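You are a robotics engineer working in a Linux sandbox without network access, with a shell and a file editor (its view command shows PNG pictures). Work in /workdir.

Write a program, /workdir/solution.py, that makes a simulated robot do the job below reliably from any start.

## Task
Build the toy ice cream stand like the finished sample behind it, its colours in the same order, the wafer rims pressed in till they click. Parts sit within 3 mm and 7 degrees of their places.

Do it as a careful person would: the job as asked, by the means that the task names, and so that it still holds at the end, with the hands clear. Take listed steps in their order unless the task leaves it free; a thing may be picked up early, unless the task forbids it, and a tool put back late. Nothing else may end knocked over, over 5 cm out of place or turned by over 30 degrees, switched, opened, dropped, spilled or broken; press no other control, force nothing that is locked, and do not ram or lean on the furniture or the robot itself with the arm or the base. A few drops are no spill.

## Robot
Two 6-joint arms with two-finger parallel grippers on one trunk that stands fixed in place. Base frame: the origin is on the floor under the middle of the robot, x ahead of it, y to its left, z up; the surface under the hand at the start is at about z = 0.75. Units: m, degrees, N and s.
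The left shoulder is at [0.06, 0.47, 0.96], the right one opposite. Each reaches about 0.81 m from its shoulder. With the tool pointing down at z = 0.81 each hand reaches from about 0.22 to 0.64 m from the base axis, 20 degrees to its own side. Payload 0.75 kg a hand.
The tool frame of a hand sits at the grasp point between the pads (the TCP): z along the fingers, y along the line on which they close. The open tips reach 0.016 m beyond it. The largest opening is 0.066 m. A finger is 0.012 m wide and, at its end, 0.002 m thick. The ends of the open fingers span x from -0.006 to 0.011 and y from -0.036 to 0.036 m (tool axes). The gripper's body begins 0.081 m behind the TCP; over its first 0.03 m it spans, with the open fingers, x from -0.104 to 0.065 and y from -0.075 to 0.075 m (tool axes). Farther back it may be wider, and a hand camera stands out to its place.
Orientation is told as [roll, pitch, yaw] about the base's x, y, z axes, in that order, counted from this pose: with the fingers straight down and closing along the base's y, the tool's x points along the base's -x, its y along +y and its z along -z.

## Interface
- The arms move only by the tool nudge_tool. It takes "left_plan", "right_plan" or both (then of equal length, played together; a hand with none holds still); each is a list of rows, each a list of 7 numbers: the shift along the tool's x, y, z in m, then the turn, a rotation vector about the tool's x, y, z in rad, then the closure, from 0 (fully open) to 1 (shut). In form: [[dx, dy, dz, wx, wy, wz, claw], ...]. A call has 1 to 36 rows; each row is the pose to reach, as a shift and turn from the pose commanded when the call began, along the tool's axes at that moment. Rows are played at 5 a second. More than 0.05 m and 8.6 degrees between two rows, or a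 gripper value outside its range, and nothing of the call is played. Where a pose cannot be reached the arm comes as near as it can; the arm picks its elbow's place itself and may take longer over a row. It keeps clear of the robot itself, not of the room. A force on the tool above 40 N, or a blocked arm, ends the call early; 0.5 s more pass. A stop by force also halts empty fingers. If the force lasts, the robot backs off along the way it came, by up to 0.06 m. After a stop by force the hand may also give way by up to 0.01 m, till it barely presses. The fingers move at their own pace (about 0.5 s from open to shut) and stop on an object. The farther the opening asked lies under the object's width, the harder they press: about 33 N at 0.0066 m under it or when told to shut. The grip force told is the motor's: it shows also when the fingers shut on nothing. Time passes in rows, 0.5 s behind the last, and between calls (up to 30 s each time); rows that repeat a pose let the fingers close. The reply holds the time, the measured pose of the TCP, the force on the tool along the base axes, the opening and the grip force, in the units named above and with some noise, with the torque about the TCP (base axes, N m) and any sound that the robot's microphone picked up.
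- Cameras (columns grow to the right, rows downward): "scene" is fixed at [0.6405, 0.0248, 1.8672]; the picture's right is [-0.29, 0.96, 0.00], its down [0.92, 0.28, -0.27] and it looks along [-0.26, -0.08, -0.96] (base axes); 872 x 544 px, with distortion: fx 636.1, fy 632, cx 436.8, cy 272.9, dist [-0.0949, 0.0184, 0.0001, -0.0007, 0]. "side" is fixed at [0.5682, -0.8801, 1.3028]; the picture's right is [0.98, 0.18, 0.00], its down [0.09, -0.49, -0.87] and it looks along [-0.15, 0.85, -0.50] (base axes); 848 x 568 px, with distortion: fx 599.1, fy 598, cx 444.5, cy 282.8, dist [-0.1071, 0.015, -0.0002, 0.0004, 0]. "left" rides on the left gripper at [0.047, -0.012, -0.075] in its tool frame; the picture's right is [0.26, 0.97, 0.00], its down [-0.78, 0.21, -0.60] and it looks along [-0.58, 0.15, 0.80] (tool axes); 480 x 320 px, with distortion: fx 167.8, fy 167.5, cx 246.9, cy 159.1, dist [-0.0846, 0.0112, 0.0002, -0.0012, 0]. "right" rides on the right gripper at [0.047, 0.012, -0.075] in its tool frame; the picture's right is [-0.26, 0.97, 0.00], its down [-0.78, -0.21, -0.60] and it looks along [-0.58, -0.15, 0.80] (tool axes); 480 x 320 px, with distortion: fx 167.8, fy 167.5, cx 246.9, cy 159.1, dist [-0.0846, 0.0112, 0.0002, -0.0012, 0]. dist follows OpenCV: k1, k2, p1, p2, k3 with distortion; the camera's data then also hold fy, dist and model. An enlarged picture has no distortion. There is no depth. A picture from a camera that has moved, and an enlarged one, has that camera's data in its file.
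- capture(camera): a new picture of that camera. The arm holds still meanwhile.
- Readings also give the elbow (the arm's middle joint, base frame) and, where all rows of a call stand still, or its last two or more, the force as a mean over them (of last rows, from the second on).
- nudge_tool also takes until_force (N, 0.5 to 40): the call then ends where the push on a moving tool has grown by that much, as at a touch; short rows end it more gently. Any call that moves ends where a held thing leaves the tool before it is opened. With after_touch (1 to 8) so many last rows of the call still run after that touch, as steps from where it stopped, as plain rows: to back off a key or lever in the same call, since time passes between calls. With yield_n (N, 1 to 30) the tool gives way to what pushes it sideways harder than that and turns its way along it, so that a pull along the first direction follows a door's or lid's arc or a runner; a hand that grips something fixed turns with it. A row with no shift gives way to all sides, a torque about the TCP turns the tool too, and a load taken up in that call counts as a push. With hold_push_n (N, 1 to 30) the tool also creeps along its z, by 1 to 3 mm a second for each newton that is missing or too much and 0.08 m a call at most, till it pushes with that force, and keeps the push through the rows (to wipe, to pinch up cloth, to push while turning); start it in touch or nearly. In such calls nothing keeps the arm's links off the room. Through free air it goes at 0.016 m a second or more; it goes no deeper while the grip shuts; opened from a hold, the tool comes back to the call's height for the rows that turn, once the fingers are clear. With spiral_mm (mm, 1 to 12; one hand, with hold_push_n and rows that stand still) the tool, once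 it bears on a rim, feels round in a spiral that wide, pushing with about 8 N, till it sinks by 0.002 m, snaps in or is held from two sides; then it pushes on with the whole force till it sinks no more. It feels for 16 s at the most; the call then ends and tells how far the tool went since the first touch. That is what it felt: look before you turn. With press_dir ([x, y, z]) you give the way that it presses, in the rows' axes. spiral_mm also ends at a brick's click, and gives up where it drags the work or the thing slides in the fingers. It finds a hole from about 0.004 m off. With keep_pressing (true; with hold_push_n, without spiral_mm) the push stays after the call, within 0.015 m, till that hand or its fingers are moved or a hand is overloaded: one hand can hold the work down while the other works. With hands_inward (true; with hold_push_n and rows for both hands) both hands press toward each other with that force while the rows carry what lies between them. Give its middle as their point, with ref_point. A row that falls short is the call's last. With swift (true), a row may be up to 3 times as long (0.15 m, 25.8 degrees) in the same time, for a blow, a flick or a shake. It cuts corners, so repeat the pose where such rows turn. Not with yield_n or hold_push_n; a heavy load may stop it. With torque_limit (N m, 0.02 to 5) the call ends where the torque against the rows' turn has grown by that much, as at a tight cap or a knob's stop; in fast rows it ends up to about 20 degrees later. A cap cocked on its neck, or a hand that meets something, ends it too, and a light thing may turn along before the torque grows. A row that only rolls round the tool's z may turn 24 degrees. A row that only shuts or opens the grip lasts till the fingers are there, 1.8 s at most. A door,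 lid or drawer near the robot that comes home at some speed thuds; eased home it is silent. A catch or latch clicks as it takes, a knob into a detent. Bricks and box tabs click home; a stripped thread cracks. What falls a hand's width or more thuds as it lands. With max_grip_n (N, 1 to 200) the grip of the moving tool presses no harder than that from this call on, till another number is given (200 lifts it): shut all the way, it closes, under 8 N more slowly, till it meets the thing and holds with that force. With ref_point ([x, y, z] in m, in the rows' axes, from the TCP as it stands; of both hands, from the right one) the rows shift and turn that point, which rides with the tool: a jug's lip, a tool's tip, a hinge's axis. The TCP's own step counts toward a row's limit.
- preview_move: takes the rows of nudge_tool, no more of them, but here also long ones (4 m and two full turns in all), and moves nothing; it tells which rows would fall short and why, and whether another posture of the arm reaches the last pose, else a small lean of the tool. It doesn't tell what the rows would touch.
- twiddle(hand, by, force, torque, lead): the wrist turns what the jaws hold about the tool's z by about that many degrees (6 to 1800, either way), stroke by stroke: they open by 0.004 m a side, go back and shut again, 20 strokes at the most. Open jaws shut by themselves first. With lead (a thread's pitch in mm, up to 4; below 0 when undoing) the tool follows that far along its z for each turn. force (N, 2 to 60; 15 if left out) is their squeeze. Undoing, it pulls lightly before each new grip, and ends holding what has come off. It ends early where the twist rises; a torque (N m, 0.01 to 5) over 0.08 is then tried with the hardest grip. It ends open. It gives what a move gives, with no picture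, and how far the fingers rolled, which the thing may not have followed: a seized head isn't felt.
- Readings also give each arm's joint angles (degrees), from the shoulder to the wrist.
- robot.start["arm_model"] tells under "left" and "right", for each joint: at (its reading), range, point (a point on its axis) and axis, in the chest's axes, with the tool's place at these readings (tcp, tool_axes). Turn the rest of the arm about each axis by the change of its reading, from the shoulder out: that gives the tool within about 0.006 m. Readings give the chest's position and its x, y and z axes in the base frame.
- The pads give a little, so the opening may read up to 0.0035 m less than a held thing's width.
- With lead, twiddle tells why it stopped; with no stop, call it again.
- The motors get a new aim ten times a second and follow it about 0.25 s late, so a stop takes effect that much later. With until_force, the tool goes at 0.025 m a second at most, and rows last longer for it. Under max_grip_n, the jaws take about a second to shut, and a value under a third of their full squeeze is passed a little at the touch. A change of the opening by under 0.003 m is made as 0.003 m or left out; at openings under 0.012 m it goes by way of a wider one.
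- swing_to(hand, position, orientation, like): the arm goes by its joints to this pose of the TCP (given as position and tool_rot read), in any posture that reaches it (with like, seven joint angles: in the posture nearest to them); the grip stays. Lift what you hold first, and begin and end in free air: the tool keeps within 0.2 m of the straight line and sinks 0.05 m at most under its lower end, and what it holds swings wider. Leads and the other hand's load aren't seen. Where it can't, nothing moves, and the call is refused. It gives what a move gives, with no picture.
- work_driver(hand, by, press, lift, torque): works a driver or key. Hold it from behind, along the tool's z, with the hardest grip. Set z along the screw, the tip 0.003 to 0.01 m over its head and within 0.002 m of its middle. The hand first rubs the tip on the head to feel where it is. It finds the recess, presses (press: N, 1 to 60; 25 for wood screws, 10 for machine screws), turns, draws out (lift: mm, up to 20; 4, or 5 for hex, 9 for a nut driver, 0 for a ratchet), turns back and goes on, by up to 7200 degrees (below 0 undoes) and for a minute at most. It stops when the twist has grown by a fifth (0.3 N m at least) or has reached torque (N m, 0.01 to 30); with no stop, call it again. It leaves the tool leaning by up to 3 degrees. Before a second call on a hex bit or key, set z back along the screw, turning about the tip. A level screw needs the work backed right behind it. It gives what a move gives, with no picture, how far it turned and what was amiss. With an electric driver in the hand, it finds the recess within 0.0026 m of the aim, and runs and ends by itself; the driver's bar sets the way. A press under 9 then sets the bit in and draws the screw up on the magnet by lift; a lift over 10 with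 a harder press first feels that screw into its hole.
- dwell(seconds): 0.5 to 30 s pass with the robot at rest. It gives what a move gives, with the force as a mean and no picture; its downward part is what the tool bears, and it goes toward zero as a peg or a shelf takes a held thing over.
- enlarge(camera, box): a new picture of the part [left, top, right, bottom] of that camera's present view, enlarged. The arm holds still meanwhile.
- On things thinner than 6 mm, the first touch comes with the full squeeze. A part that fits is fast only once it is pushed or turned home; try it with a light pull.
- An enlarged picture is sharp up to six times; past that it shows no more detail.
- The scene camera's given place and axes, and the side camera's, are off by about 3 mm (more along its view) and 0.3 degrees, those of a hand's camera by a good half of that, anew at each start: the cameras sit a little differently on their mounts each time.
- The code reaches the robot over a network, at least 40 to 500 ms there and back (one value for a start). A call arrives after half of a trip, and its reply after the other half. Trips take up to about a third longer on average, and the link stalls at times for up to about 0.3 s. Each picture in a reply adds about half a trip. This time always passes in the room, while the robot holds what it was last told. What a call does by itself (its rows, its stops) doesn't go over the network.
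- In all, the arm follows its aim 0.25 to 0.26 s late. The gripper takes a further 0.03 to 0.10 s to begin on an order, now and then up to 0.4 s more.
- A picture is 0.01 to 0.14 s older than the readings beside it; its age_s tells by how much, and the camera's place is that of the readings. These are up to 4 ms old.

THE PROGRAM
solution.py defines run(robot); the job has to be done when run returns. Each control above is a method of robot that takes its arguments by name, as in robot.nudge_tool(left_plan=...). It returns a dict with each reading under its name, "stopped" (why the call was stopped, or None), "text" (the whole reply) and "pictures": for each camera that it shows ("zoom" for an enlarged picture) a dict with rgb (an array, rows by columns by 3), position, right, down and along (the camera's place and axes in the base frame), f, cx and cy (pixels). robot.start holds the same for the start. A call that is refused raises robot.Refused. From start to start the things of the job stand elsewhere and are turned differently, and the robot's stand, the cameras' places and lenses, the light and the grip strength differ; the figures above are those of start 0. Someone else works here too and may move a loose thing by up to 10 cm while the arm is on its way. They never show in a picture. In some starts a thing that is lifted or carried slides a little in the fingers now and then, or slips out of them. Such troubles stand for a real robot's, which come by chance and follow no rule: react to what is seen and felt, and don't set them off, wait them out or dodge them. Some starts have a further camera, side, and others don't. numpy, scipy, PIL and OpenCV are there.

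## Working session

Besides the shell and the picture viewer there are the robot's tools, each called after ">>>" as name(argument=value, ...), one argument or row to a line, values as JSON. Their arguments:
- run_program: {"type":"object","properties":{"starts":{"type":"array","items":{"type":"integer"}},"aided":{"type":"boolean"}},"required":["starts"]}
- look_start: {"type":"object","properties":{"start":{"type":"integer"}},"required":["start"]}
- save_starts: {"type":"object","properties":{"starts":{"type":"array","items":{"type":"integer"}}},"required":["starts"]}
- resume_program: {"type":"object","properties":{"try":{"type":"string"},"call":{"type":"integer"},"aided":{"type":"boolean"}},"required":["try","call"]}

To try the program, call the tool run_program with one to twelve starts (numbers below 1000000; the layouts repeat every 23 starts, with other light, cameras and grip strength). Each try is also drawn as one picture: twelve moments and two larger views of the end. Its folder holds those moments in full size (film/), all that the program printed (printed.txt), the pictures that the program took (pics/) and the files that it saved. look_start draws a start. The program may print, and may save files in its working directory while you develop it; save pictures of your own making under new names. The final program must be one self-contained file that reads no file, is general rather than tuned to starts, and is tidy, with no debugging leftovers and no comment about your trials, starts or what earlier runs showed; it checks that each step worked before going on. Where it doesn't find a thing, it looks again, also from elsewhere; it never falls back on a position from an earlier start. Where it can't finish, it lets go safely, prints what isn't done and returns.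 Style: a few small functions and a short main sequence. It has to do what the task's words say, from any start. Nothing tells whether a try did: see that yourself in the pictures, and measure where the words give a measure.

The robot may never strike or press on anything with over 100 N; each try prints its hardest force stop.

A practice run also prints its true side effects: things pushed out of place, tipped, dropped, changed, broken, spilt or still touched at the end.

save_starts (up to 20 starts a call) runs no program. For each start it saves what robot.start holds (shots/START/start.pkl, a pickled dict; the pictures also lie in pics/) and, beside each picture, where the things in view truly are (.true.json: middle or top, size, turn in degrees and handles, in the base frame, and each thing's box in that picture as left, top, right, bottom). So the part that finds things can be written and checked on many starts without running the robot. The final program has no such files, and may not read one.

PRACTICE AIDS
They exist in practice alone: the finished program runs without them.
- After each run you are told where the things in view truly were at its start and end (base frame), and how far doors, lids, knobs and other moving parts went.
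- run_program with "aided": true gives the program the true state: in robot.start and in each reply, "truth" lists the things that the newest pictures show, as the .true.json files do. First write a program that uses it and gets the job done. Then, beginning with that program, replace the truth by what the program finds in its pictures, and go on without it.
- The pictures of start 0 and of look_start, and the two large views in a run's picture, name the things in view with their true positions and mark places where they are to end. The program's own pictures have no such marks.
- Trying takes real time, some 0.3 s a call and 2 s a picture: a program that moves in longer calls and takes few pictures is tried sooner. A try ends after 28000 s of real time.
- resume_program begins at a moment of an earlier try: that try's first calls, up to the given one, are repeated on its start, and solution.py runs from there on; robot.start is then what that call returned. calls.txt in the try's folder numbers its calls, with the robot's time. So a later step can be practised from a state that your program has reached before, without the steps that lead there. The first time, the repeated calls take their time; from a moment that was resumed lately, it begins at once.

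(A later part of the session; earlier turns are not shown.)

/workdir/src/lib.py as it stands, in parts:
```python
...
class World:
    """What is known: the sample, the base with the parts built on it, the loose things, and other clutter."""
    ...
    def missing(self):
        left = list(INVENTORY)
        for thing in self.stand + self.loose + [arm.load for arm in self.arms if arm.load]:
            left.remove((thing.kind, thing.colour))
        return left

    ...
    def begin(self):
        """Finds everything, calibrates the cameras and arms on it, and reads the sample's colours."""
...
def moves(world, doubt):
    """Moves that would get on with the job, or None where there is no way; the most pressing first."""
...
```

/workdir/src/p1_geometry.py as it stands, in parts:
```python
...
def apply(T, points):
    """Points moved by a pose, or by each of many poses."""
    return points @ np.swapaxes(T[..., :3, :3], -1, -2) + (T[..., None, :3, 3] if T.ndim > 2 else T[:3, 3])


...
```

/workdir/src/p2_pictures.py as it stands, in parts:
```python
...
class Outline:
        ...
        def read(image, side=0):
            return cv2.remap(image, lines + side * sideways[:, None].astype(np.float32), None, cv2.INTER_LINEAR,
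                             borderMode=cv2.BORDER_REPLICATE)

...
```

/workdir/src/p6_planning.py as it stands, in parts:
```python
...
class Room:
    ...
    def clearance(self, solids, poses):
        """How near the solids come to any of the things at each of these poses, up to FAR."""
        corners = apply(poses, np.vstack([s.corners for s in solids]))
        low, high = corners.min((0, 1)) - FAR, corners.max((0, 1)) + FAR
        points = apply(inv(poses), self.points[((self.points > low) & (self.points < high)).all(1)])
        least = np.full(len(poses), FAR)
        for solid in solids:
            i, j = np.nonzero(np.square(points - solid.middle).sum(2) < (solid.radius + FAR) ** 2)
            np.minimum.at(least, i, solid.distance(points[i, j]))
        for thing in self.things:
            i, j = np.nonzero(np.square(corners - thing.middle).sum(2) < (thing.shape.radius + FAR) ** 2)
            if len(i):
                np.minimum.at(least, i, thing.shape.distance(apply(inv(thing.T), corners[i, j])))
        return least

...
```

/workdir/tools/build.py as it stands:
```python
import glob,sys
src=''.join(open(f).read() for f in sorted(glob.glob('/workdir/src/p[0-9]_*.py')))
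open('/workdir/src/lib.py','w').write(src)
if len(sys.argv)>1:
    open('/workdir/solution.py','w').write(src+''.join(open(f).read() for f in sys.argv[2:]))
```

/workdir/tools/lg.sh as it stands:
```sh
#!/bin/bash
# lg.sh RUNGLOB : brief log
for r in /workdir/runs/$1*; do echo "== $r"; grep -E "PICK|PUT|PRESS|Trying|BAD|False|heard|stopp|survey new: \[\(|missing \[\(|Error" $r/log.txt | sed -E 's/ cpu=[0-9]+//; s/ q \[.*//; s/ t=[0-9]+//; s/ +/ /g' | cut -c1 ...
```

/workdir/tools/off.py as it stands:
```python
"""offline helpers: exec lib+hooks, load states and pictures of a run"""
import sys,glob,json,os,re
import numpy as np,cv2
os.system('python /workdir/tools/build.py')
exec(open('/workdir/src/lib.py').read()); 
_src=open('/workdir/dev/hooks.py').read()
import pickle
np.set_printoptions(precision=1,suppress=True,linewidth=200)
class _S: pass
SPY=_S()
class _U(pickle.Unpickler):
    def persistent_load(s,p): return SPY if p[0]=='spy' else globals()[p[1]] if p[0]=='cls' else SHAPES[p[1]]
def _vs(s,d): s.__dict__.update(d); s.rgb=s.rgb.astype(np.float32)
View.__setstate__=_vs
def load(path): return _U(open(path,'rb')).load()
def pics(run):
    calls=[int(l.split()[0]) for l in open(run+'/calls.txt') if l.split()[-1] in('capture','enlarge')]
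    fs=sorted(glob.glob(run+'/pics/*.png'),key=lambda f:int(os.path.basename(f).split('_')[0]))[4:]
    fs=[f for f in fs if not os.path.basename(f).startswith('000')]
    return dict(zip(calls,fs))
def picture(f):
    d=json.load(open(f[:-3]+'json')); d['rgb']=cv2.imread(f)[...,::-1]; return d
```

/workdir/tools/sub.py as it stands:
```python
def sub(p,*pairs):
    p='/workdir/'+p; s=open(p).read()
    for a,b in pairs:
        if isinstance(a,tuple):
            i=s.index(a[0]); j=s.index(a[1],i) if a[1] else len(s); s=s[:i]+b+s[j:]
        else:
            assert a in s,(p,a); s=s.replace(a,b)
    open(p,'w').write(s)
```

```bash
cd /workdir && ls runs/024_start0 | grep -v "^d0\|^case" | tr '\n' ' '; cat runs/024_start0/printed.txt | tail -5; tail -3 runs/024_start0/calls.txt; tools/lg.sh 024_start12; tools/lg.sh 024_start13 | grep -B2 -A2 "Trying\|BAD\|False"; grep -h '!!' runs/024*/log.txt | cut -c1-160 | sed -E 's/ +/ /g'
```

```text
calls.txt data.pkl film film.png pick0081.pkl pick0122.pkl pick0152.pkl pick0184.pkl pics printed.txt put0098.pkl put0134.pkl put0164.pkl put0196.pkl solution.py survey0080.pkl survey0121.pkl survey0151.pkl survey0183.pkl survey0212.pkl 211 337.5 s nudge_tool
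212 337.7 s enlarge
213 338.2 s capture
== /workdir/runs/024_start12
#81 PICK scoop green [636.3 92. 775.8] tilt 0 left w 47.0 lean -30 tool 30
#95 PUT None [289.6 197.6 750. ]
#109 PICK pillar red [ 444.5 -114.2 790. ] tilt 0 right w 23.8 lean 20 tool 20
#121 PUT base [531.3 -56.1 753.8]
#143 PICK pillar red [293.7 16.1 790. ] tilt 0 left w 23.8 lean 0 tool 0
#159 PUT base [522.3 158.4 753.8]
#179 PICK cone brown [380.5 14.1 771.9] tilt 72 left w 54.8 lean 70 tool 2
#191 PUT None [410. 430.9 750.8]
#204 PICK deck teal [381.5 42.8 755. ] tilt 0 left w 55.8 lean -20 tool 20
#216 PUT base [525.2 50.6 817.8]
 #221 refit base [0. 0. 0.][ 0. -0. -0.] share 0.00 BAD ERR[-0.6 0.4 -0.2] 0.0 -0.2
 #231 refit base [ 0. -0. 0.][ 0. -0. -0.] share 0.22 BAD ERR[-0.8 0.7 -0.2] 0.0 -0.1
 #237 refit base [ 0. -0. 0.][ 0. -0. -0.] share 0.31 BAD ERR[-0.8 0.7 -0.2] 0.0 -0.1
#238 PICK cone brown [409.1 401.1 762.1] tilt 72 left w 54.8 lean 40 tool 32
#249 PUT base [525. 50.8 775.8]
#268 PICK rim tan [337.6 429.6 758.5] tilt 0 left w 50.9 lean -20 tool 20
#279 PUT base [525.1 50.6 836.9]
#296 PRESS 0
 #308 {} None heard: snap
#312 PICK scoop green [289.6 198.1 775.8] tilt 1 left w 47.0 lean 20 tool 19
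#324 PUT base [526.1 49.2 839.4]
      TRUE base [0.526, 0.052, 0.758] -88.0 de(1,-0,73;0,0) pi(108,-1,44;0,0) pi(-108,-0,44;0,0) sc(1,1,117;12,0) co(1,-0,61;0,0) ri(1,-0,96;0,0)
#155 PICK pillar red [ 354.6 -224.3 790. ] tilt 0 right w 23.8 lean 10 tool 10
#166 PUT base [497.2 -66.7 753.9]
 sits_at False [1.6 0.7 4.2][ -0.9 -0.2 121.4]
Trying again: the pillar does not sit in its place
#188 PICK pillar red [496. -68.5 798.2] tilt 1 right w 23.8 lean 10 tool 11
#198 PICK pillar red [372.9 48.4 789. ] tilt 0 left w 23.8 lean 0 tool 0
--
#228 PICK deck teal [303.4 98.6 755. ] tilt 0 left w 55.8 lean -10 tool 10
#240 PUT base [494.6 39.4 817.9]
 #243 refit base [0. 0. 0.][-0. -0. 0.] share 0.00 BAD ERR[-0.3 -0.3 -0.1] 0.0 -0.3
 #251 refit base [ 0. -0. 0.][0. 0. 0.] share 0.26 BAD ERR[-1.9 -0.2 -0.1] 0.0 -0.2
#258 PICK cone brown [644.8 513.6 760.6] tilt 72 left w 54.8 lean -80 tool 8
#272 PUT None [330. 231.9 750.8]
--
 #465 {} None heard: snap
#469 PICK rim tan [456.5 330.5 758.5] tilt 0 left w 50.9 lean -10 tool 10
 #474 refit rim [ 0. -0. -0.][-0. 0. -0.] share 0.00 BAD ERR[89.9 21. 0.7] 0.0 -4.9 !!
Trying again: the rim is not where it was
 #479 survey new: [('rim', [367.0, 310.0, 759.0], 0)] missing []
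#479 PICK rim tan [366.6 309.9 758.5] tilt 0 left w 50.9 lean 10 tool 10
 #266 in_hand gap 50.5/54.8 [ 0. -0. -0.1][-0.1 0.1 0. ] share 1.00 ERR[-0.5 -0.2 -2.7] 1.9 - !!
 #193 in_hand gap 50.0/54.8 [-0. -0. -0.1][-0.3 -0.2 -0.1] share 1.00 ERR[ 1.1 -0.5 -2.3] 1.4 - !!
 #254 in_hand gap 50.2/54.8 [ 1.3 -1.4 -1. ][ 1.3 -3.8 0.4] share 0.64 FAR ERR[ 3.5 1.5 -2.3] 0.3 2.8 !!
 #261 in_hand gap 50.2/54.8 [-0.2 0.4 -0.4][ 0.6 0.5 -0.2] share 0.53 ERR[ 3.3 1.7 -1.9] -3.4 2.9 !!
 #267 refit cone [ 0.3 0.2 -2.3][ 0.2 0. -0.1] share 0.88 ERR[ 2.6 0.8 -2.1] 0.5 -0.2 !!
 #102 in_hand gap 51.8/54.8 [-6.3 -0.2 -0.5][-0.2 6.6 0.2] share 0.79 FAR ERR[ 2.1 -0.2 -3.4] -6.7 - !!
 #107 in_hand gap 51.8/54.8 [-0.1 0.3 -0.6][0.1 0.3 0.2] share 0.87 ERR[ 0. 1.1 -3.3] -6.8 - !!
 #112 in_hand gap 51.8/54.8 [ 0.2 -0.3 1.5][-0.3 -1.1 -0.1] share 0.91 ERR[-0.9 1.1 -3.7] -5.6 - !!
 #186 refit pillar [ 1.6 -0.4 4.3][ 0.5 -1.1 -0.1] share 0.77 ERR[0.8 0.7 4.2] 0.8 1.3 !!
 #186 refit base [2.8 1.4 0. ][-0. -0. -0.5] share 0.53 ERR[ 3. 1.5 -0.1] 0.0 -1.0 !!
 #264 refit cone [-0.2 0.3 -1.4][0.1 0. 0. ] share 0.93 ERR[ 0.8 0.9 -2.7] -0.4 - !!
 #267 refit cone [-0. 0. -0.2][-0.1 -0. -0. ] share 0.64 ERR[ 0.8 1. -2.9] -0.4 - !!
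 #272 in_hand gap 50.2/54.8 [-0.9 0.7 0.9][-0.3 -0.1 0.5] share 0.86 ERR[-1.1 0. -3.5] 0.3 - !!
 #320 refit cone [ 1. -0.6 -1.3][ 1.2 0.2 -0.1] share 0.98 FAR ERR[ 1.3 -0.6 -2.2] 0.2 - !!
 #337 in_hand gap 50.2/54.8 [-3.1 -0.1 -1.8][0.3 8.5 0.1] share 0.53 FAR ERR[0.9 2.8 3.2] 7.2 0.3 !!
 #343 refit deck [-0. -0.1 -0. ][-0. -0. 0.3] share 0.47 ERR[-0.4 2.7 -0.1] 0.0 -1.2 !!
 #369 in_hand gap 49.9/54.8 [-0.5 -0.1 0.8][-0.2 -0.3 -0.1] share 0.74 ERR[ 0.7 -2.2 -1.9] -0.8 0.8 !!
 #474 refit rim [ 0. -0. -0.][-0. 0. -0.] share 0.00 BAD ERR[89.9 21. 0.7] 0.0 -4.9 !!
 #546 refit deck [2. 1.2 0.1][0. 0. 0.2] share 0.62 ERR[2.5 1.1 0.1] -1.0 0.5 !!
```

```bash
cd /workdir; free -m; ls -la --time-style=full-iso runs/024_start0 | sort -k7 | tail -8; cat > /tmp/t.py <<'E'
exec(open('/workdir/tools/off.py').read())
import time,resource,faulthandler
faulthandler.dump_traceback_later(100,exit=True)
world,=load('/workdir/runs/024_start0/survey0212.pkl')
print([(t.kind,t.middle*1000) for t in world.loose],list(world.built))
t0=time.time(); m=next(filter(None,moves(world,0)),None); print(m,time.time()-t0,resource.getrusage(0).ru_maxrss/1e3)
E
python /tmp/t.py
```

```text
               total        used        free      shared  buff/cache   available
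Mem:            3984         351        3278          13         583        3632
Swap:              0           0           0
-rw-r--r--  1 agent agent   157166 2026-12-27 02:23:29.913029478 +0000 d0212_refit_cone.jpg
-rw-r--r--  1 agent agent   626951 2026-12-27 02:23:29.933057643 +0000 case0212_deck.pkl
-rw-r--r--  1 agent agent   157067 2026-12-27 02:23:29.987021741 +0000 d0212_refit_deck.jpg
-rw-r--r--  1 agent agent  1923962 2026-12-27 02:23:29.991018414 +0000 survey0212.pkl
drwxr-xr-x  2 agent agent    12288 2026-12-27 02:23:30.754335790 +0000 pics
-rw-r--r--  1 agent agent   130754 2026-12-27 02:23:31.057325657 +0000 d0213_survey.jpg
drwxr-xr-x  2 agent agent     4096 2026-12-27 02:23:39.100854130 +0000 film
drwxr-xr-x  4 agent agent     4096 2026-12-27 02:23:39.118190214 +0000 .
[('rack', array([492. , 313.9, 783.1])), ('board', array([ 489.8, -302.1,  759.5])), ('scoop', array([ 626.6, -234. ,  775.8])), ('scoop', array([ 387.7, -236.2,  775.8])), ('scoop', array([ 601.5, -413.3,  775.8])), ('rim', array([377. , 401.5, 758.5])), ('rim', array([382. , 315.6, 758.5])), ('rim', array([349.4, 229.4, 758.5])), ('cone', array([457. , 171.2, 761.4])), ('cone', array([418.2, 386.4, 761.5]))] [('pillar', -1), ('pillar', 1), ('deck', 0), ('cone', 0)]
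(<__main__.Thing object at 0x7f9c08b08ad0>, <__main__.Arm object at 0x7f9bf698ba10>, <__main__.Grip object at 0x7f9bf604e7b0>, array([[-0.7,  0.3,  0.6,  0.4],
       [ 0.2,  1. , -0.2,  0.2],
       [-0.7,  0. , -0.7,  0.8],
       [ 0. ,  0. ,  0. ,  1. ]]), <__main__.Place object at 0x7f9bf602f830>) 4.7717204093933105 990.9
```

```bash
cd /workdir && python - <<'E'
import sys; sys.path[:0]=['/workdir/tools']
from sub import sub
sub('src/p6_planning.py',("""        corners = apply(poses, np.vstack([s.corners for s in solids]))
        low, high""","""        if len(poses) > 12:
            return np.concatenate([self.clearance(solids, poses[i:i + 12]) for i in range(0, len(poses), 12)])
        corners = apply(poses, np.vstack([s.corners for s in solids]))
        low, high"""))
import cv2,glob
f=sorted(glob.glob('runs/024_start12/pics/*scene.png'))[1]; im=cv2.imread(f); print(im.shape)
cv2.imwrite('v/a.png',cv2.resize(im[100:,:],None,fx=1.6,fy=1.6,interpolation=cv2.INTER_CUBIC))
E
python /tmp/t.py | tail -1 | cut -c1-300; ls runs/024_start12/survey*
```

```text
(544, 872, 3)
       [ 0. ,  0. ,  0. ,  1. ]]), <__main__.Place object at 0x7f6d49a7fd10>) 3.0630943775177 150.24
runs/024_start12/survey0080.pkl
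runs/024_start12/survey0108.pkl
runs/024_start12/survey0142.pkl
runs/024_start12/survey0178.pkl
runs/024_start12/survey0203.pkl
runs/024_start12/survey0237.pkl
runs/024_start12/survey0267.pkl
runs/024_start12/survey0311.pkl
runs/024_start12/survey0340.pkl
runs/024_start12/survey0341.pkl
```

View /workdir/v/a.png

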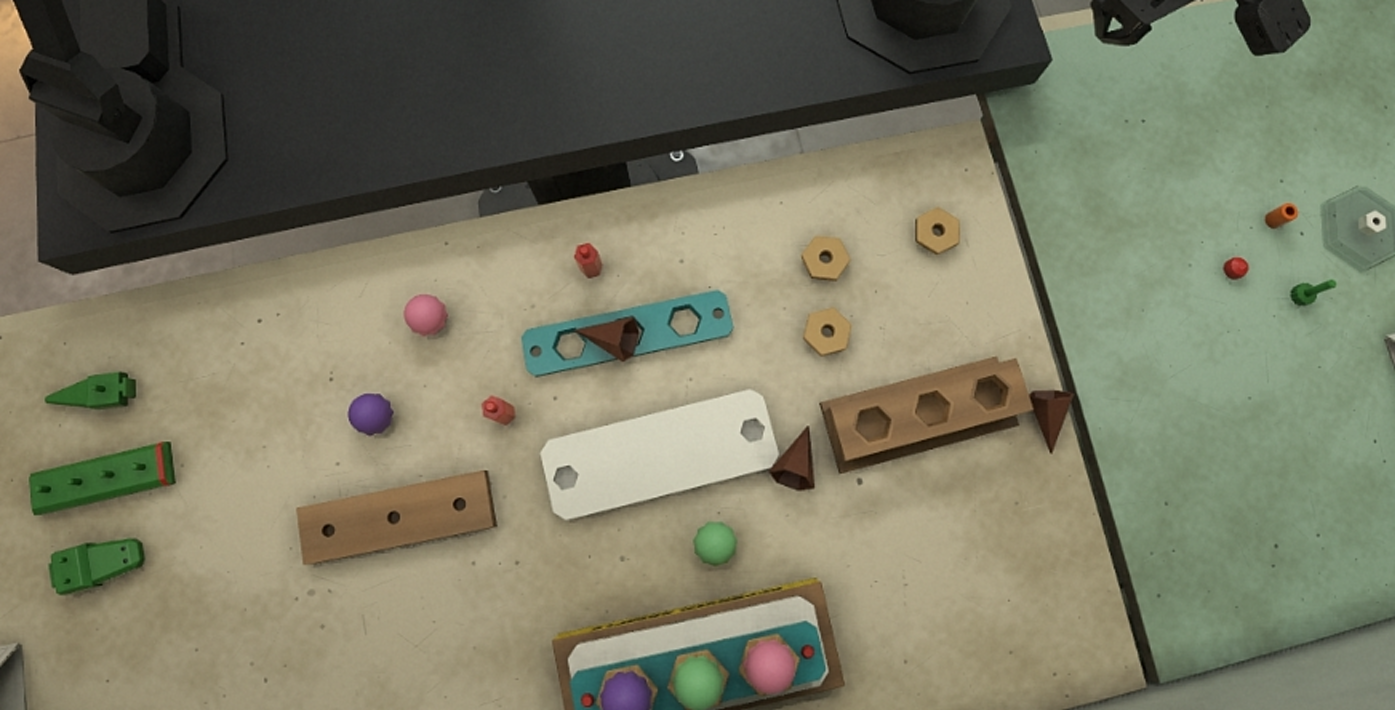

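```bash
cd /workdir
cat > dev/x3.py <<'E'
def experiment(robot):
    world=World(robot); world.begin(); print('Not done',world.missing())
E
python tools/build.py x dev/hooks.py dev/x3.py
```

```text
(no output)
```

>>> run_program(
  starts=[14,15,16,17,18,19,20,21,22],
  aided=true,
)

```text
start 14: the program ran to its end; ended at 141 s after 82 calls; force stops 0; side effects: none; picture: runs/025_start14/film.png
truly, at the start (base frame, m): stand base middle [0.513, 0.022, 0.758], turned -96.0 degrees; cone deck middle [0.384, 0.04, 0.755], turned 81.0 degrees; stand pillar middle [0.272, 0.011, 0.79], turned -129.0 degrees; stand pillar middle [0.631, 0.06, 0.79], turned -151.0 degrees; wafer cone middle [0.366, 0.362, 0.762], turned -120.0 degrees; ice cream scoop middle [0.674, -0.212, 0.776], turned -75.0 degrees; wafer cone middle [0.551, 0.174, 0.771], turned -29.0 degrees; ice cream scoop middle [0.437, -0.395, 0.776], turned -3.0 degrees; wafer cone middle [0.636, 0.27, 0.762], turned -65.0 degrees; ice cream scoop middle [0.31, -0.151, 0.776], turned -96.0 degrees; wafer rim middle [0.428, 0.444, 0.758], turned -89.0 degrees; wafer rim middle [0.43, 0.35, 0.758], turned -81.0 degrees; wafer rim middle [0.409, 0.25, 0.758], turned -62.0 degrees; wooden cone stand middle [0.569, 0.336, 0.783], turned -113.0 degrees; peg board middle [0.537, -0.25, 0.759], turned -90.0 degrees
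truly, at the end (base frame, m): stand base middle [0.513, 0.022, 0.758], turned -96.0 degrees; cone deck middle [0.384, 0.04, 0.755], turned 81.0 degrees; stand pillar middle [0.272, 0.011, 0.79], turned -129.0 degrees; stand pillar middle [0.631, 0.06, 0.79], turned -151.0 degrees; wafer cone middle [0.366, 0.362, 0.762], turned -120.0 degrees; ice cream scoop middle [0.674, -0.212, 0.776], turned -75.0 degrees; wafer cone middle [0.551, 0.174, 0.771], turned -29.0 degrees; ice cream scoop middle [0.437, -0.395, 0.776], turned -3.0 degrees; wafer cone middle [0.636, 0.27, 0.762], turned -65.0 degrees; ice cream scoop middle [0.31, -0.151, 0.776], turned -96.0 degrees; wafer rim middle [0.428, 0.444, 0.758], turned -89.0 degrees; wafer rim middle [0.43, 0.35, 0.758], turned -81.0 degrees; wafer rim middle [0.409, 0.25, 0.758], turned -62.0 degrees; crocodile tail middle [0.324, -0.6, 0.77], turned -94.0 degrees; crocodile back middle [0.427, -0.59, 0.768], turned -88.0 degrees; wheel axle middle [0.307, -0.79, 0.772], turned -86.0 degrees
Not done []
END calls 82 clock 92.5 cpu 90

start 15: the program ran to its end; ended at 160 s after 80 calls; force stops 0; side effects: none; picture: runs/025_start15/film.png
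truly, at the start (base frame, m): stand base middle [0.508, 0.063, 0.758], turned -90.0 degrees; cone deck middle [0.329, 0.038, 0.755], turned -109.0 degrees; stand pillar middle [0.615, -0.027, 0.79], turned -36.0 degrees; stand pillar middle [0.469, -0.314, 0.79], turned 56.0 degrees; wafer cone middle [0.511, 0.537, 0.759], turned 171.0 degrees; ice cream scoop middle [0.385, -0.163, 0.776], turned -152.0 degrees; wafer cone middle [0.308, 0.334, 0.762], turned 175.0 degrees; ice cream scoop middle [0.285, -0.177, 0.776], turned -74.0 degrees; wafer cone middle [0.5, 0.291, 0.764], turned 115.0 degrees; ice cream scoop middle [0.646, -0.292, 0.776], turned 82.0 degrees; wafer rim middle [0.375, 0.438, 0.758], turned -30.0 degrees; wafer rim middle [0.462, 0.343, 0.758], turned -95.0 degrees; wafer rim middle [0.446, 0.26, 0.758], turned -81.0 degrees; peg board middle [0.537, -0.25, 0.759], turned -90.0 degrees; wooden cone stand middle [0.57, 0.323, 0.783], turned -101.0 degrees
truly, at the end (base frame, m): stand base middle [0.508, 0.063, 0.758], turned -90.0 degrees; cone deck middle [0.329, 0.038, 0.755], turned -109.0 degrees; stand pillar middle [0.615, -0.027, 0.79], turned -36.0 degrees; stand pillar middle [0.469, -0.314, 0.79], turned 56.0 degrees; wafer cone middle [0.511, 0.537, 0.759], turned 171.0 degrees; ice cream scoop middle [0.385, -0.163, 0.776], turned -152.0 degrees; wafer cone middle [0.308, 0.334, 0.762], turned 175.0 degrees; ice cream scoop middle [0.285, -0.177, 0.776], turned -74.0 degrees; wafer cone middle [0.5, 0.291, 0.764], turned 115.0 degrees; ice cream scoop middle [0.646, -0.292, 0.776], turned 82.0 degrees; wafer rim middle [0.375, 0.438, 0.758], turned -30.0 degrees; wafer rim middle [0.462, 0.343, 0.758], turned -95.0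 degrees; wafer rim middle [0.446, 0.26, 0.758], turned -81.0 degrees; crocodile tail middle [0.324, -0.6, 0.77], turned -94.0 degrees; crocodile back middle [0.427, -0.59, 0.768], turned -88.0 degrees; wheel axle middle [0.307, -0.79, 0.772], turned -86.0 degrees
Not done []
END calls 80 clock 114.2 cpu 92

start 16: the simulator could not run this start; take another

start 17: the program ran to its end; ended at 111 s after 82 calls; force stops 0; side effects: none; picture: runs/025_start17/film.png
truly, at the start (base frame, m): stand base middle [0.51, -0.023, 0.758], turned -92.0 degrees; cone deck middle [0.383, -0.024, 0.755], turned -92.0 degrees; stand pillar middle [0.306, 0.067, 0.79], turned -24.0 degrees; stand pillar middle [0.37, -0.262, 0.79], turned -77.0 degrees; wafer cone middle [0.433, 0.06, 0.762], turned -161.0 degrees; ice cream scoop middle [0.667, -0.45, 0.776], turned 30.0 degrees; wafer cone middle [0.34, 0.267, 0.762], turned 168.0 degrees; ice cream scoop middle [0.636, -0.253, 0.776], turned -166.0 degrees; wafer cone middle [0.334, -0.078, 0.768], turned -137.0 degrees; ice cream scoop middle [0.618, -0.356, 0.776], turned -145.0 degrees; wafer rim middle [0.446, 0.344, 0.758], turned -94.0 degrees; wafer rim middle [0.442, 0.258, 0.758], turned -100.0 degrees; wafer rim middle [0.337, 0.171, 0.758], turned -90.0 degrees; peg board middle [0.537, -0.35, 0.759], turned -90.0 degrees; wooden cone stand middle [0.537, 0.25, 0.783], turned -90.0 degrees
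truly, at the end (base frame, m): stand base middle [0.51, -0.023, 0.758], turned -92.0 degrees; cone deck middle [0.383, -0.024, 0.755], turned -92.0 degrees; stand pillar middle [0.306, 0.067, 0.79], turned -24.0 degrees; stand pillar middle [0.37, -0.262, 0.79], turned -77.0 degrees; wafer cone middle [0.433, 0.06, 0.762], turned -161.0 degrees; ice cream scoop middle [0.667, -0.45, 0.776], turned 30.0 degrees; wafer cone middle [0.34, 0.267, 0.762], turned 168.0 degrees; ice cream scoop middle [0.636, -0.253, 0.776], turned -166.0 degrees; wafer cone middle [0.334, -0.078, 0.768], turned -137.0 degrees; ice cream scoop middle [0.618, -0.356, 0.776], turned -145.0 degrees; wafer rim middle [0.446, 0.344, 0.758], turned -94.0 degrees; wafer rim middle [0.442, 0.258, 0.758], turned -100.0 degrees; wafer rim middle [0.337, 0.171, 0.758], turned -90.0 degrees; crocodile tail middle [0.324, -0.7, 0.77], turned -94.0 degrees; crocodile back middle [0.427, -0.69, 0.768], turned -88.0 degrees; end cap middle [0.458, 0.685, 0.76], turned -90.0 degrees
Not done []
END calls 82 clock 96.0 cpu 93

start 18: the program ran to its end; ended at 144 s after 83 calls; force stops 0; side effects: none; picture: runs/025_start18/film.png
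truly, at the start (base frame, m): stand base middle [0.507, 0.05, 0.758], turned -90.0 degrees; cone deck middle [0.321, 0.117, 0.755], turned 101.0 degrees; stand pillar middle [0.47, -0.297, 0.79], turned -108.0 degrees; stand pillar middle [0.356, -0.076, 0.79], turned -128.0 degrees; wafer cone middle [0.51, 0.241, 0.762], turned 36.0 degrees; ice cream scoop middle [0.544, -0.142, 0.781], turned 30.0 degrees; wafer cone middle [0.651, 0.338, 0.762], turned 125.0 degrees; ice cream scoop middle [0.642, 0.011, 0.776], turned 110.0 degrees; wafer cone middle [0.353, 0.535, 0.762], turned -174.0 degrees; ice cream scoop middle [0.433, -0.211, 0.776], turned 68.0 degrees; wafer rim middle [0.349, 0.451, 0.758], turned -113.0 degrees; wafer rim middle [0.407, 0.365, 0.758], turned -86.0 degrees; wafer rim middle [0.457, 0.263, 0.758], turned -72.0 degrees; peg board middle [0.56, -0.215, 0.759], turned -77.0 degrees; wooden cone stand middle [0.564, 0.364, 0.783], turned -82.0 degrees
truly, at the end (base frame, m): stand base middle [0.507, 0.05, 0.758], turned -90.0 degrees; cone deck middle [0.321, 0.117, 0.755], turned 101.0 degrees; stand pillar middle [0.47, -0.297, 0.79], turned -108.0 degrees; stand pillar middle [0.356, -0.076, 0.79], turned -128.0 degrees; wafer cone middle [0.51, 0.241, 0.762], turned 36.0 degrees; ice cream scoop middle [0.544, -0.142, 0.781], turned 30.0 degrees; wafer cone middle [0.651, 0.338, 0.762], turned 125.0 degrees; ice cream scoop middle [0.642, 0.011, 0.776], turned 110.0 degrees; wafer cone middle [0.353, 0.535, 0.762], turned -174.0 degrees; ice cream scoop middle [0.433, -0.211, 0.776], turned 68.0 degrees; wafer rim middle [0.349, 0.451, 0.758], turned -113.0 degrees; wafer rim middle [0.407, 0.365, 0.758], turned -86.0 degrees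; wafer rim middle [0.457, 0.263, 0.758], turned -72.0 degrees; crocodile tail middle [0.324, -0.6, 0.77], turned -94.0 degrees; crocodile back middle [0.427, -0.59, 0.768], turned -88.0 degrees; wheel axle middle [0.307, -0.79, 0.772], turned -86.0 degrees
Not done []
END calls 83 clock 97.8 cpu 93

start 19: the simulator could not run this start; take another

start 20: the simulator could not run this start; take another

start 21: the simulator could not run this start; take another

start 22: the simulator could not run this start; take another
```

```bash
cd /workdir; free -m; df -h . | tail -1; ls -d runs/025*; ls runs/025_start16 runs/025_start19 2>/dev/null | head -20; ps aux --sort=-rss | head -5 | cut -c1-200; grep -h "begin errors" runs/025*/log.txt
```

```text
               total        used        free      shared  buff/cache   available
Mem:            3984         313        3726          13         136        3670
Swap:              0           0           0
/dev/vda        252G  5.4G   76G   7% /
runs/025_start14
runs/025_start15
runs/025_start16
runs/025_start17
runs/025_start18
runs/025_start19
runs/025_start20
runs/025_start21
runs/025_start22
runs/025_start16:
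pics
printed.txt
solution.py

runs/025_start19:
pics
printed.txt
solution.py
USER       PID %CPU %MEM    VSZ   RSS TTY      STAT START   TIME COMMAND
root         1  0.4  0.3  65728 13676 ?        S<Ll Dec26   0:42 /process_api --firecracker-init --addr 0.0.0.0:2024 --max-ws-buffer-size 32768 --block-local-connections --log-vsock-port 5002 --contro
agent    13632  0.0  0.1   7112  4228 ?        R    02:51   0:00 ps aux --sort=-rss
agent    13634  0.0  0.0   7696  3400 ?        S    02:51   0:00 cut -c1-200
begin errors:
begin errors:
begin errors:
begin errors: scoopERR[ 0.2  3.3 12.6] 4.8 - !!
```

>>> run_program(
  starts=[39,42,43,44,45],
  aided=true,
)

```text
start 39: the program ran to its end; ended at 128 s after 79 calls; force stops 0; side effects: none; picture: runs/026_start39/film.png
truly, at the start (base frame, m): stand base middle [0.466, 0.065, 0.758], turned -80.0 degrees; cone deck middle [0.302, -0.08, 0.755], turned -100.0 degrees; stand pillar middle [0.418, -0.114, 0.79], turned -157.0 degrees; stand pillar middle [0.66, -0.267, 0.79], turned 64.0 degrees; wafer cone middle [0.316, 0.414, 0.762], turned -149.0 degrees; ice cream scoop middle [0.365, -0.31, 0.776], turned 120.0 degrees; wafer cone middle [0.507, 0.198, 0.762], turned 66.0 degrees; ice cream scoop middle [0.664, -0.181, 0.776], turned 86.0 degrees; wafer cone middle [0.351, 0.206, 0.762], turned -108.0 degrees; ice cream scoop middle [0.589, -0.153, 0.776], turned 74.0 degrees; wafer rim middle [0.377, 0.468, 0.758], turned 33.0 degrees; wafer rim middle [0.346, 0.292, 0.758], turned -116.0 degrees; wafer rim middle [0.305, 0.217, 0.758], turned -99.0 degrees; wooden cone stand middle [0.487, 0.35, 0.783], turned -90.0 degrees; peg board middle [0.487, -0.25, 0.759], turned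 -90.0 degrees; approved sample middle [0.702, 0.05, 0.846], turned -90.0 degrees
truly, at the end (base frame, m): stand base middle [0.466, 0.065, 0.758], turned -80.0 degrees; cone deck middle [0.302, -0.08, 0.755], turned -100.0 degrees; stand pillar middle [0.418, -0.114, 0.79], turned -157.0 degrees; stand pillar middle [0.66, -0.267, 0.79], turned 64.0 degrees; wafer cone middle [0.316, 0.414, 0.762], turned -149.0 degrees; ice cream scoop middle [0.365, -0.31, 0.776], turned 120.0 degrees; wafer cone middle [0.507, 0.198, 0.762], turned 66.0 degrees; ice cream scoop middle [0.664, -0.181, 0.776], turned 86.0 degrees; wafer cone middle [0.351, 0.206, 0.762], turned -108.0 degrees; ice cream scoop middle [0.589, -0.153, 0.776], turned 74.0 degrees; wafer rim middle [0.377, 0.468, 0.758], turned 33.0 degrees; wafer rim middle [0.346, 0.292, 0.758], turned -116.0 degrees; wafer rim middle [0.305, 0.217, 0.758], turned -99.0 degrees; crocodile tail middle [0.274, -0.6, 0.77], turned -94.0 degrees; crocodile back middle [0.377, -0.59, 0.768], turned -88.0 degrees; wheel axle middle [0.257, -0.79, 0.772], turned -86.0 degrees
Not done []
END calls 79 clock 97.5 cpu 35

start 42: the program ran to its end; ended at 138 s after 82 calls; force stops 0; side effects: none; picture: runs/026_start42/film.png
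truly, at the start (base frame, m): stand base middle [0.533, -0.01, 0.758], turned -93.0 degrees; cone deck middle [0.373, -0.014, 0.755], turned -78.0 degrees; stand pillar middle [0.43, -0.249, 0.79], turned -102.0 degrees; stand pillar middle [0.335, -0.187, 0.79], turned -90.0 degrees; wafer cone middle [0.637, 0.331, 0.762], turned -29.0 degrees; ice cream scoop middle [0.419, -0.366, 0.776], turned 59.0 degrees; wafer cone middle [0.366, 0.204, 0.762], turned 114.0 degrees; ice cream scoop middle [0.417, -0.452, 0.776], turned -128.0 degrees; wafer cone middle [0.598, -0.106, 0.762], turned -17.0 degrees; ice cream scoop middle [0.613, -0.198, 0.776], turned 177.0 degrees; wafer rim middle [0.384, 0.348, 0.758], turned 6.0 degrees; wafer rim middle [0.376, 0.254, 0.758], turned -76.0 degrees; wafer rim middle [0.39, 0.169, 0.758], turned -61.0 degrees; wooden cone stand middle [0.576, 0.253, 0.783], turned -63.0 degrees; peg board middle [0.537, -0.35, 0.759], turned -90.0 degrees
truly, at the end (base frame, m): stand base middle [0.533, -0.01, 0.758], turned -93.0 degrees; cone deck middle [0.373, -0.014, 0.755], turned -78.0 degrees; stand pillar middle [0.43, -0.249, 0.79], turned -102.0 degrees; stand pillar middle [0.335, -0.187, 0.79], turned -90.0 degrees; wafer cone middle [0.637, 0.331, 0.762], turned -29.0 degrees; ice cream scoop middle [0.419, -0.366, 0.776], turned 59.0 degrees; wafer cone middle [0.366, 0.204, 0.762], turned 114.0 degrees; ice cream scoop middle [0.417, -0.452, 0.776], turned -128.0 degrees; wafer cone middle [0.598, -0.106, 0.762], turned -17.0 degrees; ice cream scoop middle [0.613, -0.198, 0.776], turned 177.0 degrees; wafer rim middle [0.384, 0.348, 0.758], turned 6.0 degrees; wafer rim middle [0.376, 0.254, 0.758], turned -76.0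 degrees; wafer rim middle [0.39, 0.169, 0.758], turned -61.0 degrees; crocodile tail middle [0.324, -0.7, 0.77], turned -94.0 degrees; crocodile back middle [0.427, -0.69, 0.768], turned -88.0 degrees; end cap middle [0.458, 0.685, 0.76], turned -90.0 degrees
Not done []
END calls 82 clock 105.0 cpu 38

start 43: the program ran to its end; ended at 153 s after 82 calls; force stops 0; side effects: none; picture: runs/026_start43/film.png
truly, at the start (base frame, m): stand base middle [0.588, 0.083, 0.758], turned -113.0 degrees; cone deck middle [0.396, 0.037, 0.755], turned -91.0 degrees; stand pillar middle [0.253, -0.048, 0.79], turned 67.0 degrees; stand pillar middle [0.445, -0.175, 0.79], turned 113.0 degrees; wafer cone middle [0.521, 0.133, 0.762], turned 73.0 degrees; ice cream scoop middle [0.701, -0.226, 0.776], turned 9.0 degrees; wafer cone middle [0.35, 0.121, 0.768], turned 115.0 degrees; ice cream scoop middle [0.416, -0.249, 0.776], turned 81.0 degrees; wafer cone middle [0.418, 0.373, 0.771], turned 1.0 degrees; ice cream scoop middle [0.711, -0.323, 0.776], turned 119.0 degrees; wafer rim middle [0.421, 0.425, 0.758], turned -65.0 degrees; wafer rim middle [0.298, 0.255, 0.758], turned -63.0 degrees; wafer rim middle [0.39, 0.273, 0.758], turned -83.0 degrees; peg board middle [0.537, -0.25, 0.759], turned -90.0 degrees; wooden cone stand middle [0.537, 0.35, 0.783], turned -90.0 degrees
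truly, at the end (base frame, m): stand base middle [0.588, 0.083, 0.758], turned -113.0 degrees; cone deck middle [0.396, 0.037, 0.755], turned -91.0 degrees; stand pillar middle [0.253, -0.048, 0.79], turned 67.0 degrees; stand pillar middle [0.445, -0.175, 0.79], turned 113.0 degrees; wafer cone middle [0.521, 0.133, 0.762], turned 73.0 degrees; ice cream scoop middle [0.701, -0.226, 0.776], turned 9.0 degrees; wafer cone middle [0.35, 0.121, 0.768], turned 115.0 degrees; ice cream scoop middle [0.416, -0.249, 0.776], turned 81.0 degrees; wafer cone middle [0.418, 0.373, 0.771], turned 1.0 degrees; ice cream scoop middle [0.711, -0.323, 0.776], turned 119.0 degrees; wafer rim middle [0.421, 0.425, 0.758], turned -65.0 degrees; wafer rim middle [0.298, 0.255, 0.758], turned -63.0 degrees; wafer rim middle [0.39, 0.273, 0.758], turned -83.0 degrees; crocodile tail middle [0.324, -0.6, 0.77], turned -94.0 degrees; crocodile back middle [0.427, -0.59, 0.768], turned -88.0 degrees; wheel axle middle [0.307, -0.79, 0.772], turned -86.0 degrees
Not done []
END calls 82 clock 115.0 cpu 39

start 44: the program ran to its end; ended at 124 s after 82 calls; force stops 0; side effects: none; picture: runs/026_start44/film.png
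truly, at the start (base frame, m): stand base middle [0.484, -0.061, 0.758], turned -89.0 degrees; cone deck middle [0.371, -0.027, 0.755], turned -90.0 degrees; stand pillar middle [0.249, -0.11, 0.79], turned -13.0 degrees; stand pillar middle [0.341, -0.314, 0.79], turned -53.0 degrees; wafer cone middle [0.556, 0.414, 0.762], turned 168.0 degrees; ice cream scoop middle [0.435, -0.464, 0.776], turned -41.0 degrees; wafer cone middle [0.257, -0.025, 0.762], turned 58.0 degrees; ice cream scoop middle [0.39, -0.226, 0.776], turned -93.0 degrees; wafer cone middle [0.398, -0.043, 0.772], turned 110.0 degrees; ice cream scoop middle [0.617, -0.088, 0.776], turned 92.0 degrees; wafer rim middle [0.436, 0.362, 0.758], turned -176.0 degrees; wafer rim middle [0.379, 0.205, 0.758], turned -90.0 degrees; wafer rim middle [0.296, 0.052, 0.758], turned -50.0 degrees; peg board middle [0.537, -0.35, 0.759], turned -90.0 degrees; wooden cone stand middle [0.537, 0.25, 0.783], turned -90.0 degrees
truly, at the end (base frame, m): stand base middle [0.484, -0.061, 0.758], turned -89.0 degrees; cone deck middle [0.371, -0.027, 0.755], turned -90.0 degrees; stand pillar middle [0.249, -0.11, 0.79], turned -13.0 degrees; stand pillar middle [0.341, -0.314, 0.79], turned -53.0 degrees; wafer cone middle [0.556, 0.414, 0.762], turned 168.0 degrees; ice cream scoop middle [0.435, -0.464, 0.776], turned -41.0 degrees; wafer cone middle [0.257, -0.025, 0.762], turned 58.0 degrees; ice cream scoop middle [0.39, -0.226, 0.776], turned -93.0 degrees; wafer cone middle [0.398, -0.043, 0.772], turned 110.0 degrees; ice cream scoop middle [0.617, -0.088, 0.776], turned 92.0 degrees; wafer rim middle [0.436, 0.362, 0.758], turned -176.0 degrees; wafer rim middle [0.379, 0.205, 0.758], turned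 -90.0 degrees; wafer rim middle [0.296, 0.052, 0.758], turned -50.0 degrees; crocodile tail middle [0.324, -0.7, 0.77], turned -94.0 degrees; crocodile back middle [0.427, -0.69, 0.768], turned -88.0 degrees; end cap middle [0.458, 0.685, 0.76], turned -90.0 degrees
Not done []
END calls 82 clock 94.6 cpu 38

start 45: the program ran to its end; ended at 143 s after 76 calls; force stops 0; side effects: none; picture: runs/026_start45/film.png
truly, at the start (base frame, m): stand base middle [0.442, 0.029, 0.758], turned -92.0 degrees; cone deck middle [0.312, 0.042, 0.755], turned 101.0 degrees; stand pillar middle [0.396, -0.204, 0.79], turned 72.0 degrees; stand pillar middle [0.529, -0.036, 0.79], turned -16.0 degrees; wafer cone middle [0.32, 0.436, 0.762], turned 52.0 degrees; ice cream scoop middle [0.288, -0.141, 0.776], turned 8.0 degrees; wafer cone middle [0.452, 0.186, 0.762], turned -118.0 degrees; ice cream scoop middle [0.576, 0.13, 0.776], turned -113.0 degrees; wafer cone middle [0.43, 0.498, 0.762], turned -132.0 degrees; ice cream scoop middle [0.292, -0.29, 0.776], turned 88.0 degrees; wafer rim middle [0.445, 0.444, 0.758], turned -100.0 degrees; wafer rim middle [0.336, 0.325, 0.758], turned -113.0 degrees; wafer rim middle [0.416, 0.307, 0.758], turned -81.0 degrees; peg board middle [0.537, -0.25, 0.759], turned -90.0 degrees
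truly, at the end (base frame, m): stand base middle [0.442, 0.029, 0.758], turned -92.0 degrees; cone deck middle [0.312, 0.042, 0.755], turned 101.0 degrees; stand pillar middle [0.396, -0.204, 0.79], turned 72.0 degrees; stand pillar middle [0.529, -0.036, 0.79], turned -16.0 degrees; wafer cone middle [0.32, 0.436, 0.762], turned 52.0 degrees; ice cream scoop middle [0.288, -0.141, 0.776], turned 8.0 degrees; wafer cone middle [0.452, 0.186, 0.762], turned -118.0 degrees; ice cream scoop middle [0.576, 0.13, 0.776], turned -113.0 degrees; wafer cone middle [0.43, 0.498, 0.762], turned -132.0 degrees; ice cream scoop middle [0.292, -0.29, 0.776], turned 88.0 degrees; wafer rim middle [0.445, 0.444, 0.758], turned -100.0 degrees; wafer rim middle [0.336, 0.325, 0.758], turned -113.0 degrees; wafer rim middle [0.416, 0.307, 0.758], turned -81.0 degrees; crocodile tail middle [0.324, -0.6, 0.77], turned -94.0 degrees; crocodile back middle [0.427, -0.59, 0.768], turned -88.0 degrees; wheel axle middle [0.307, -0.79, 0.772], turned -86.0 degrees
Not done []
END calls 76 clock 109.6 cpu 35
```

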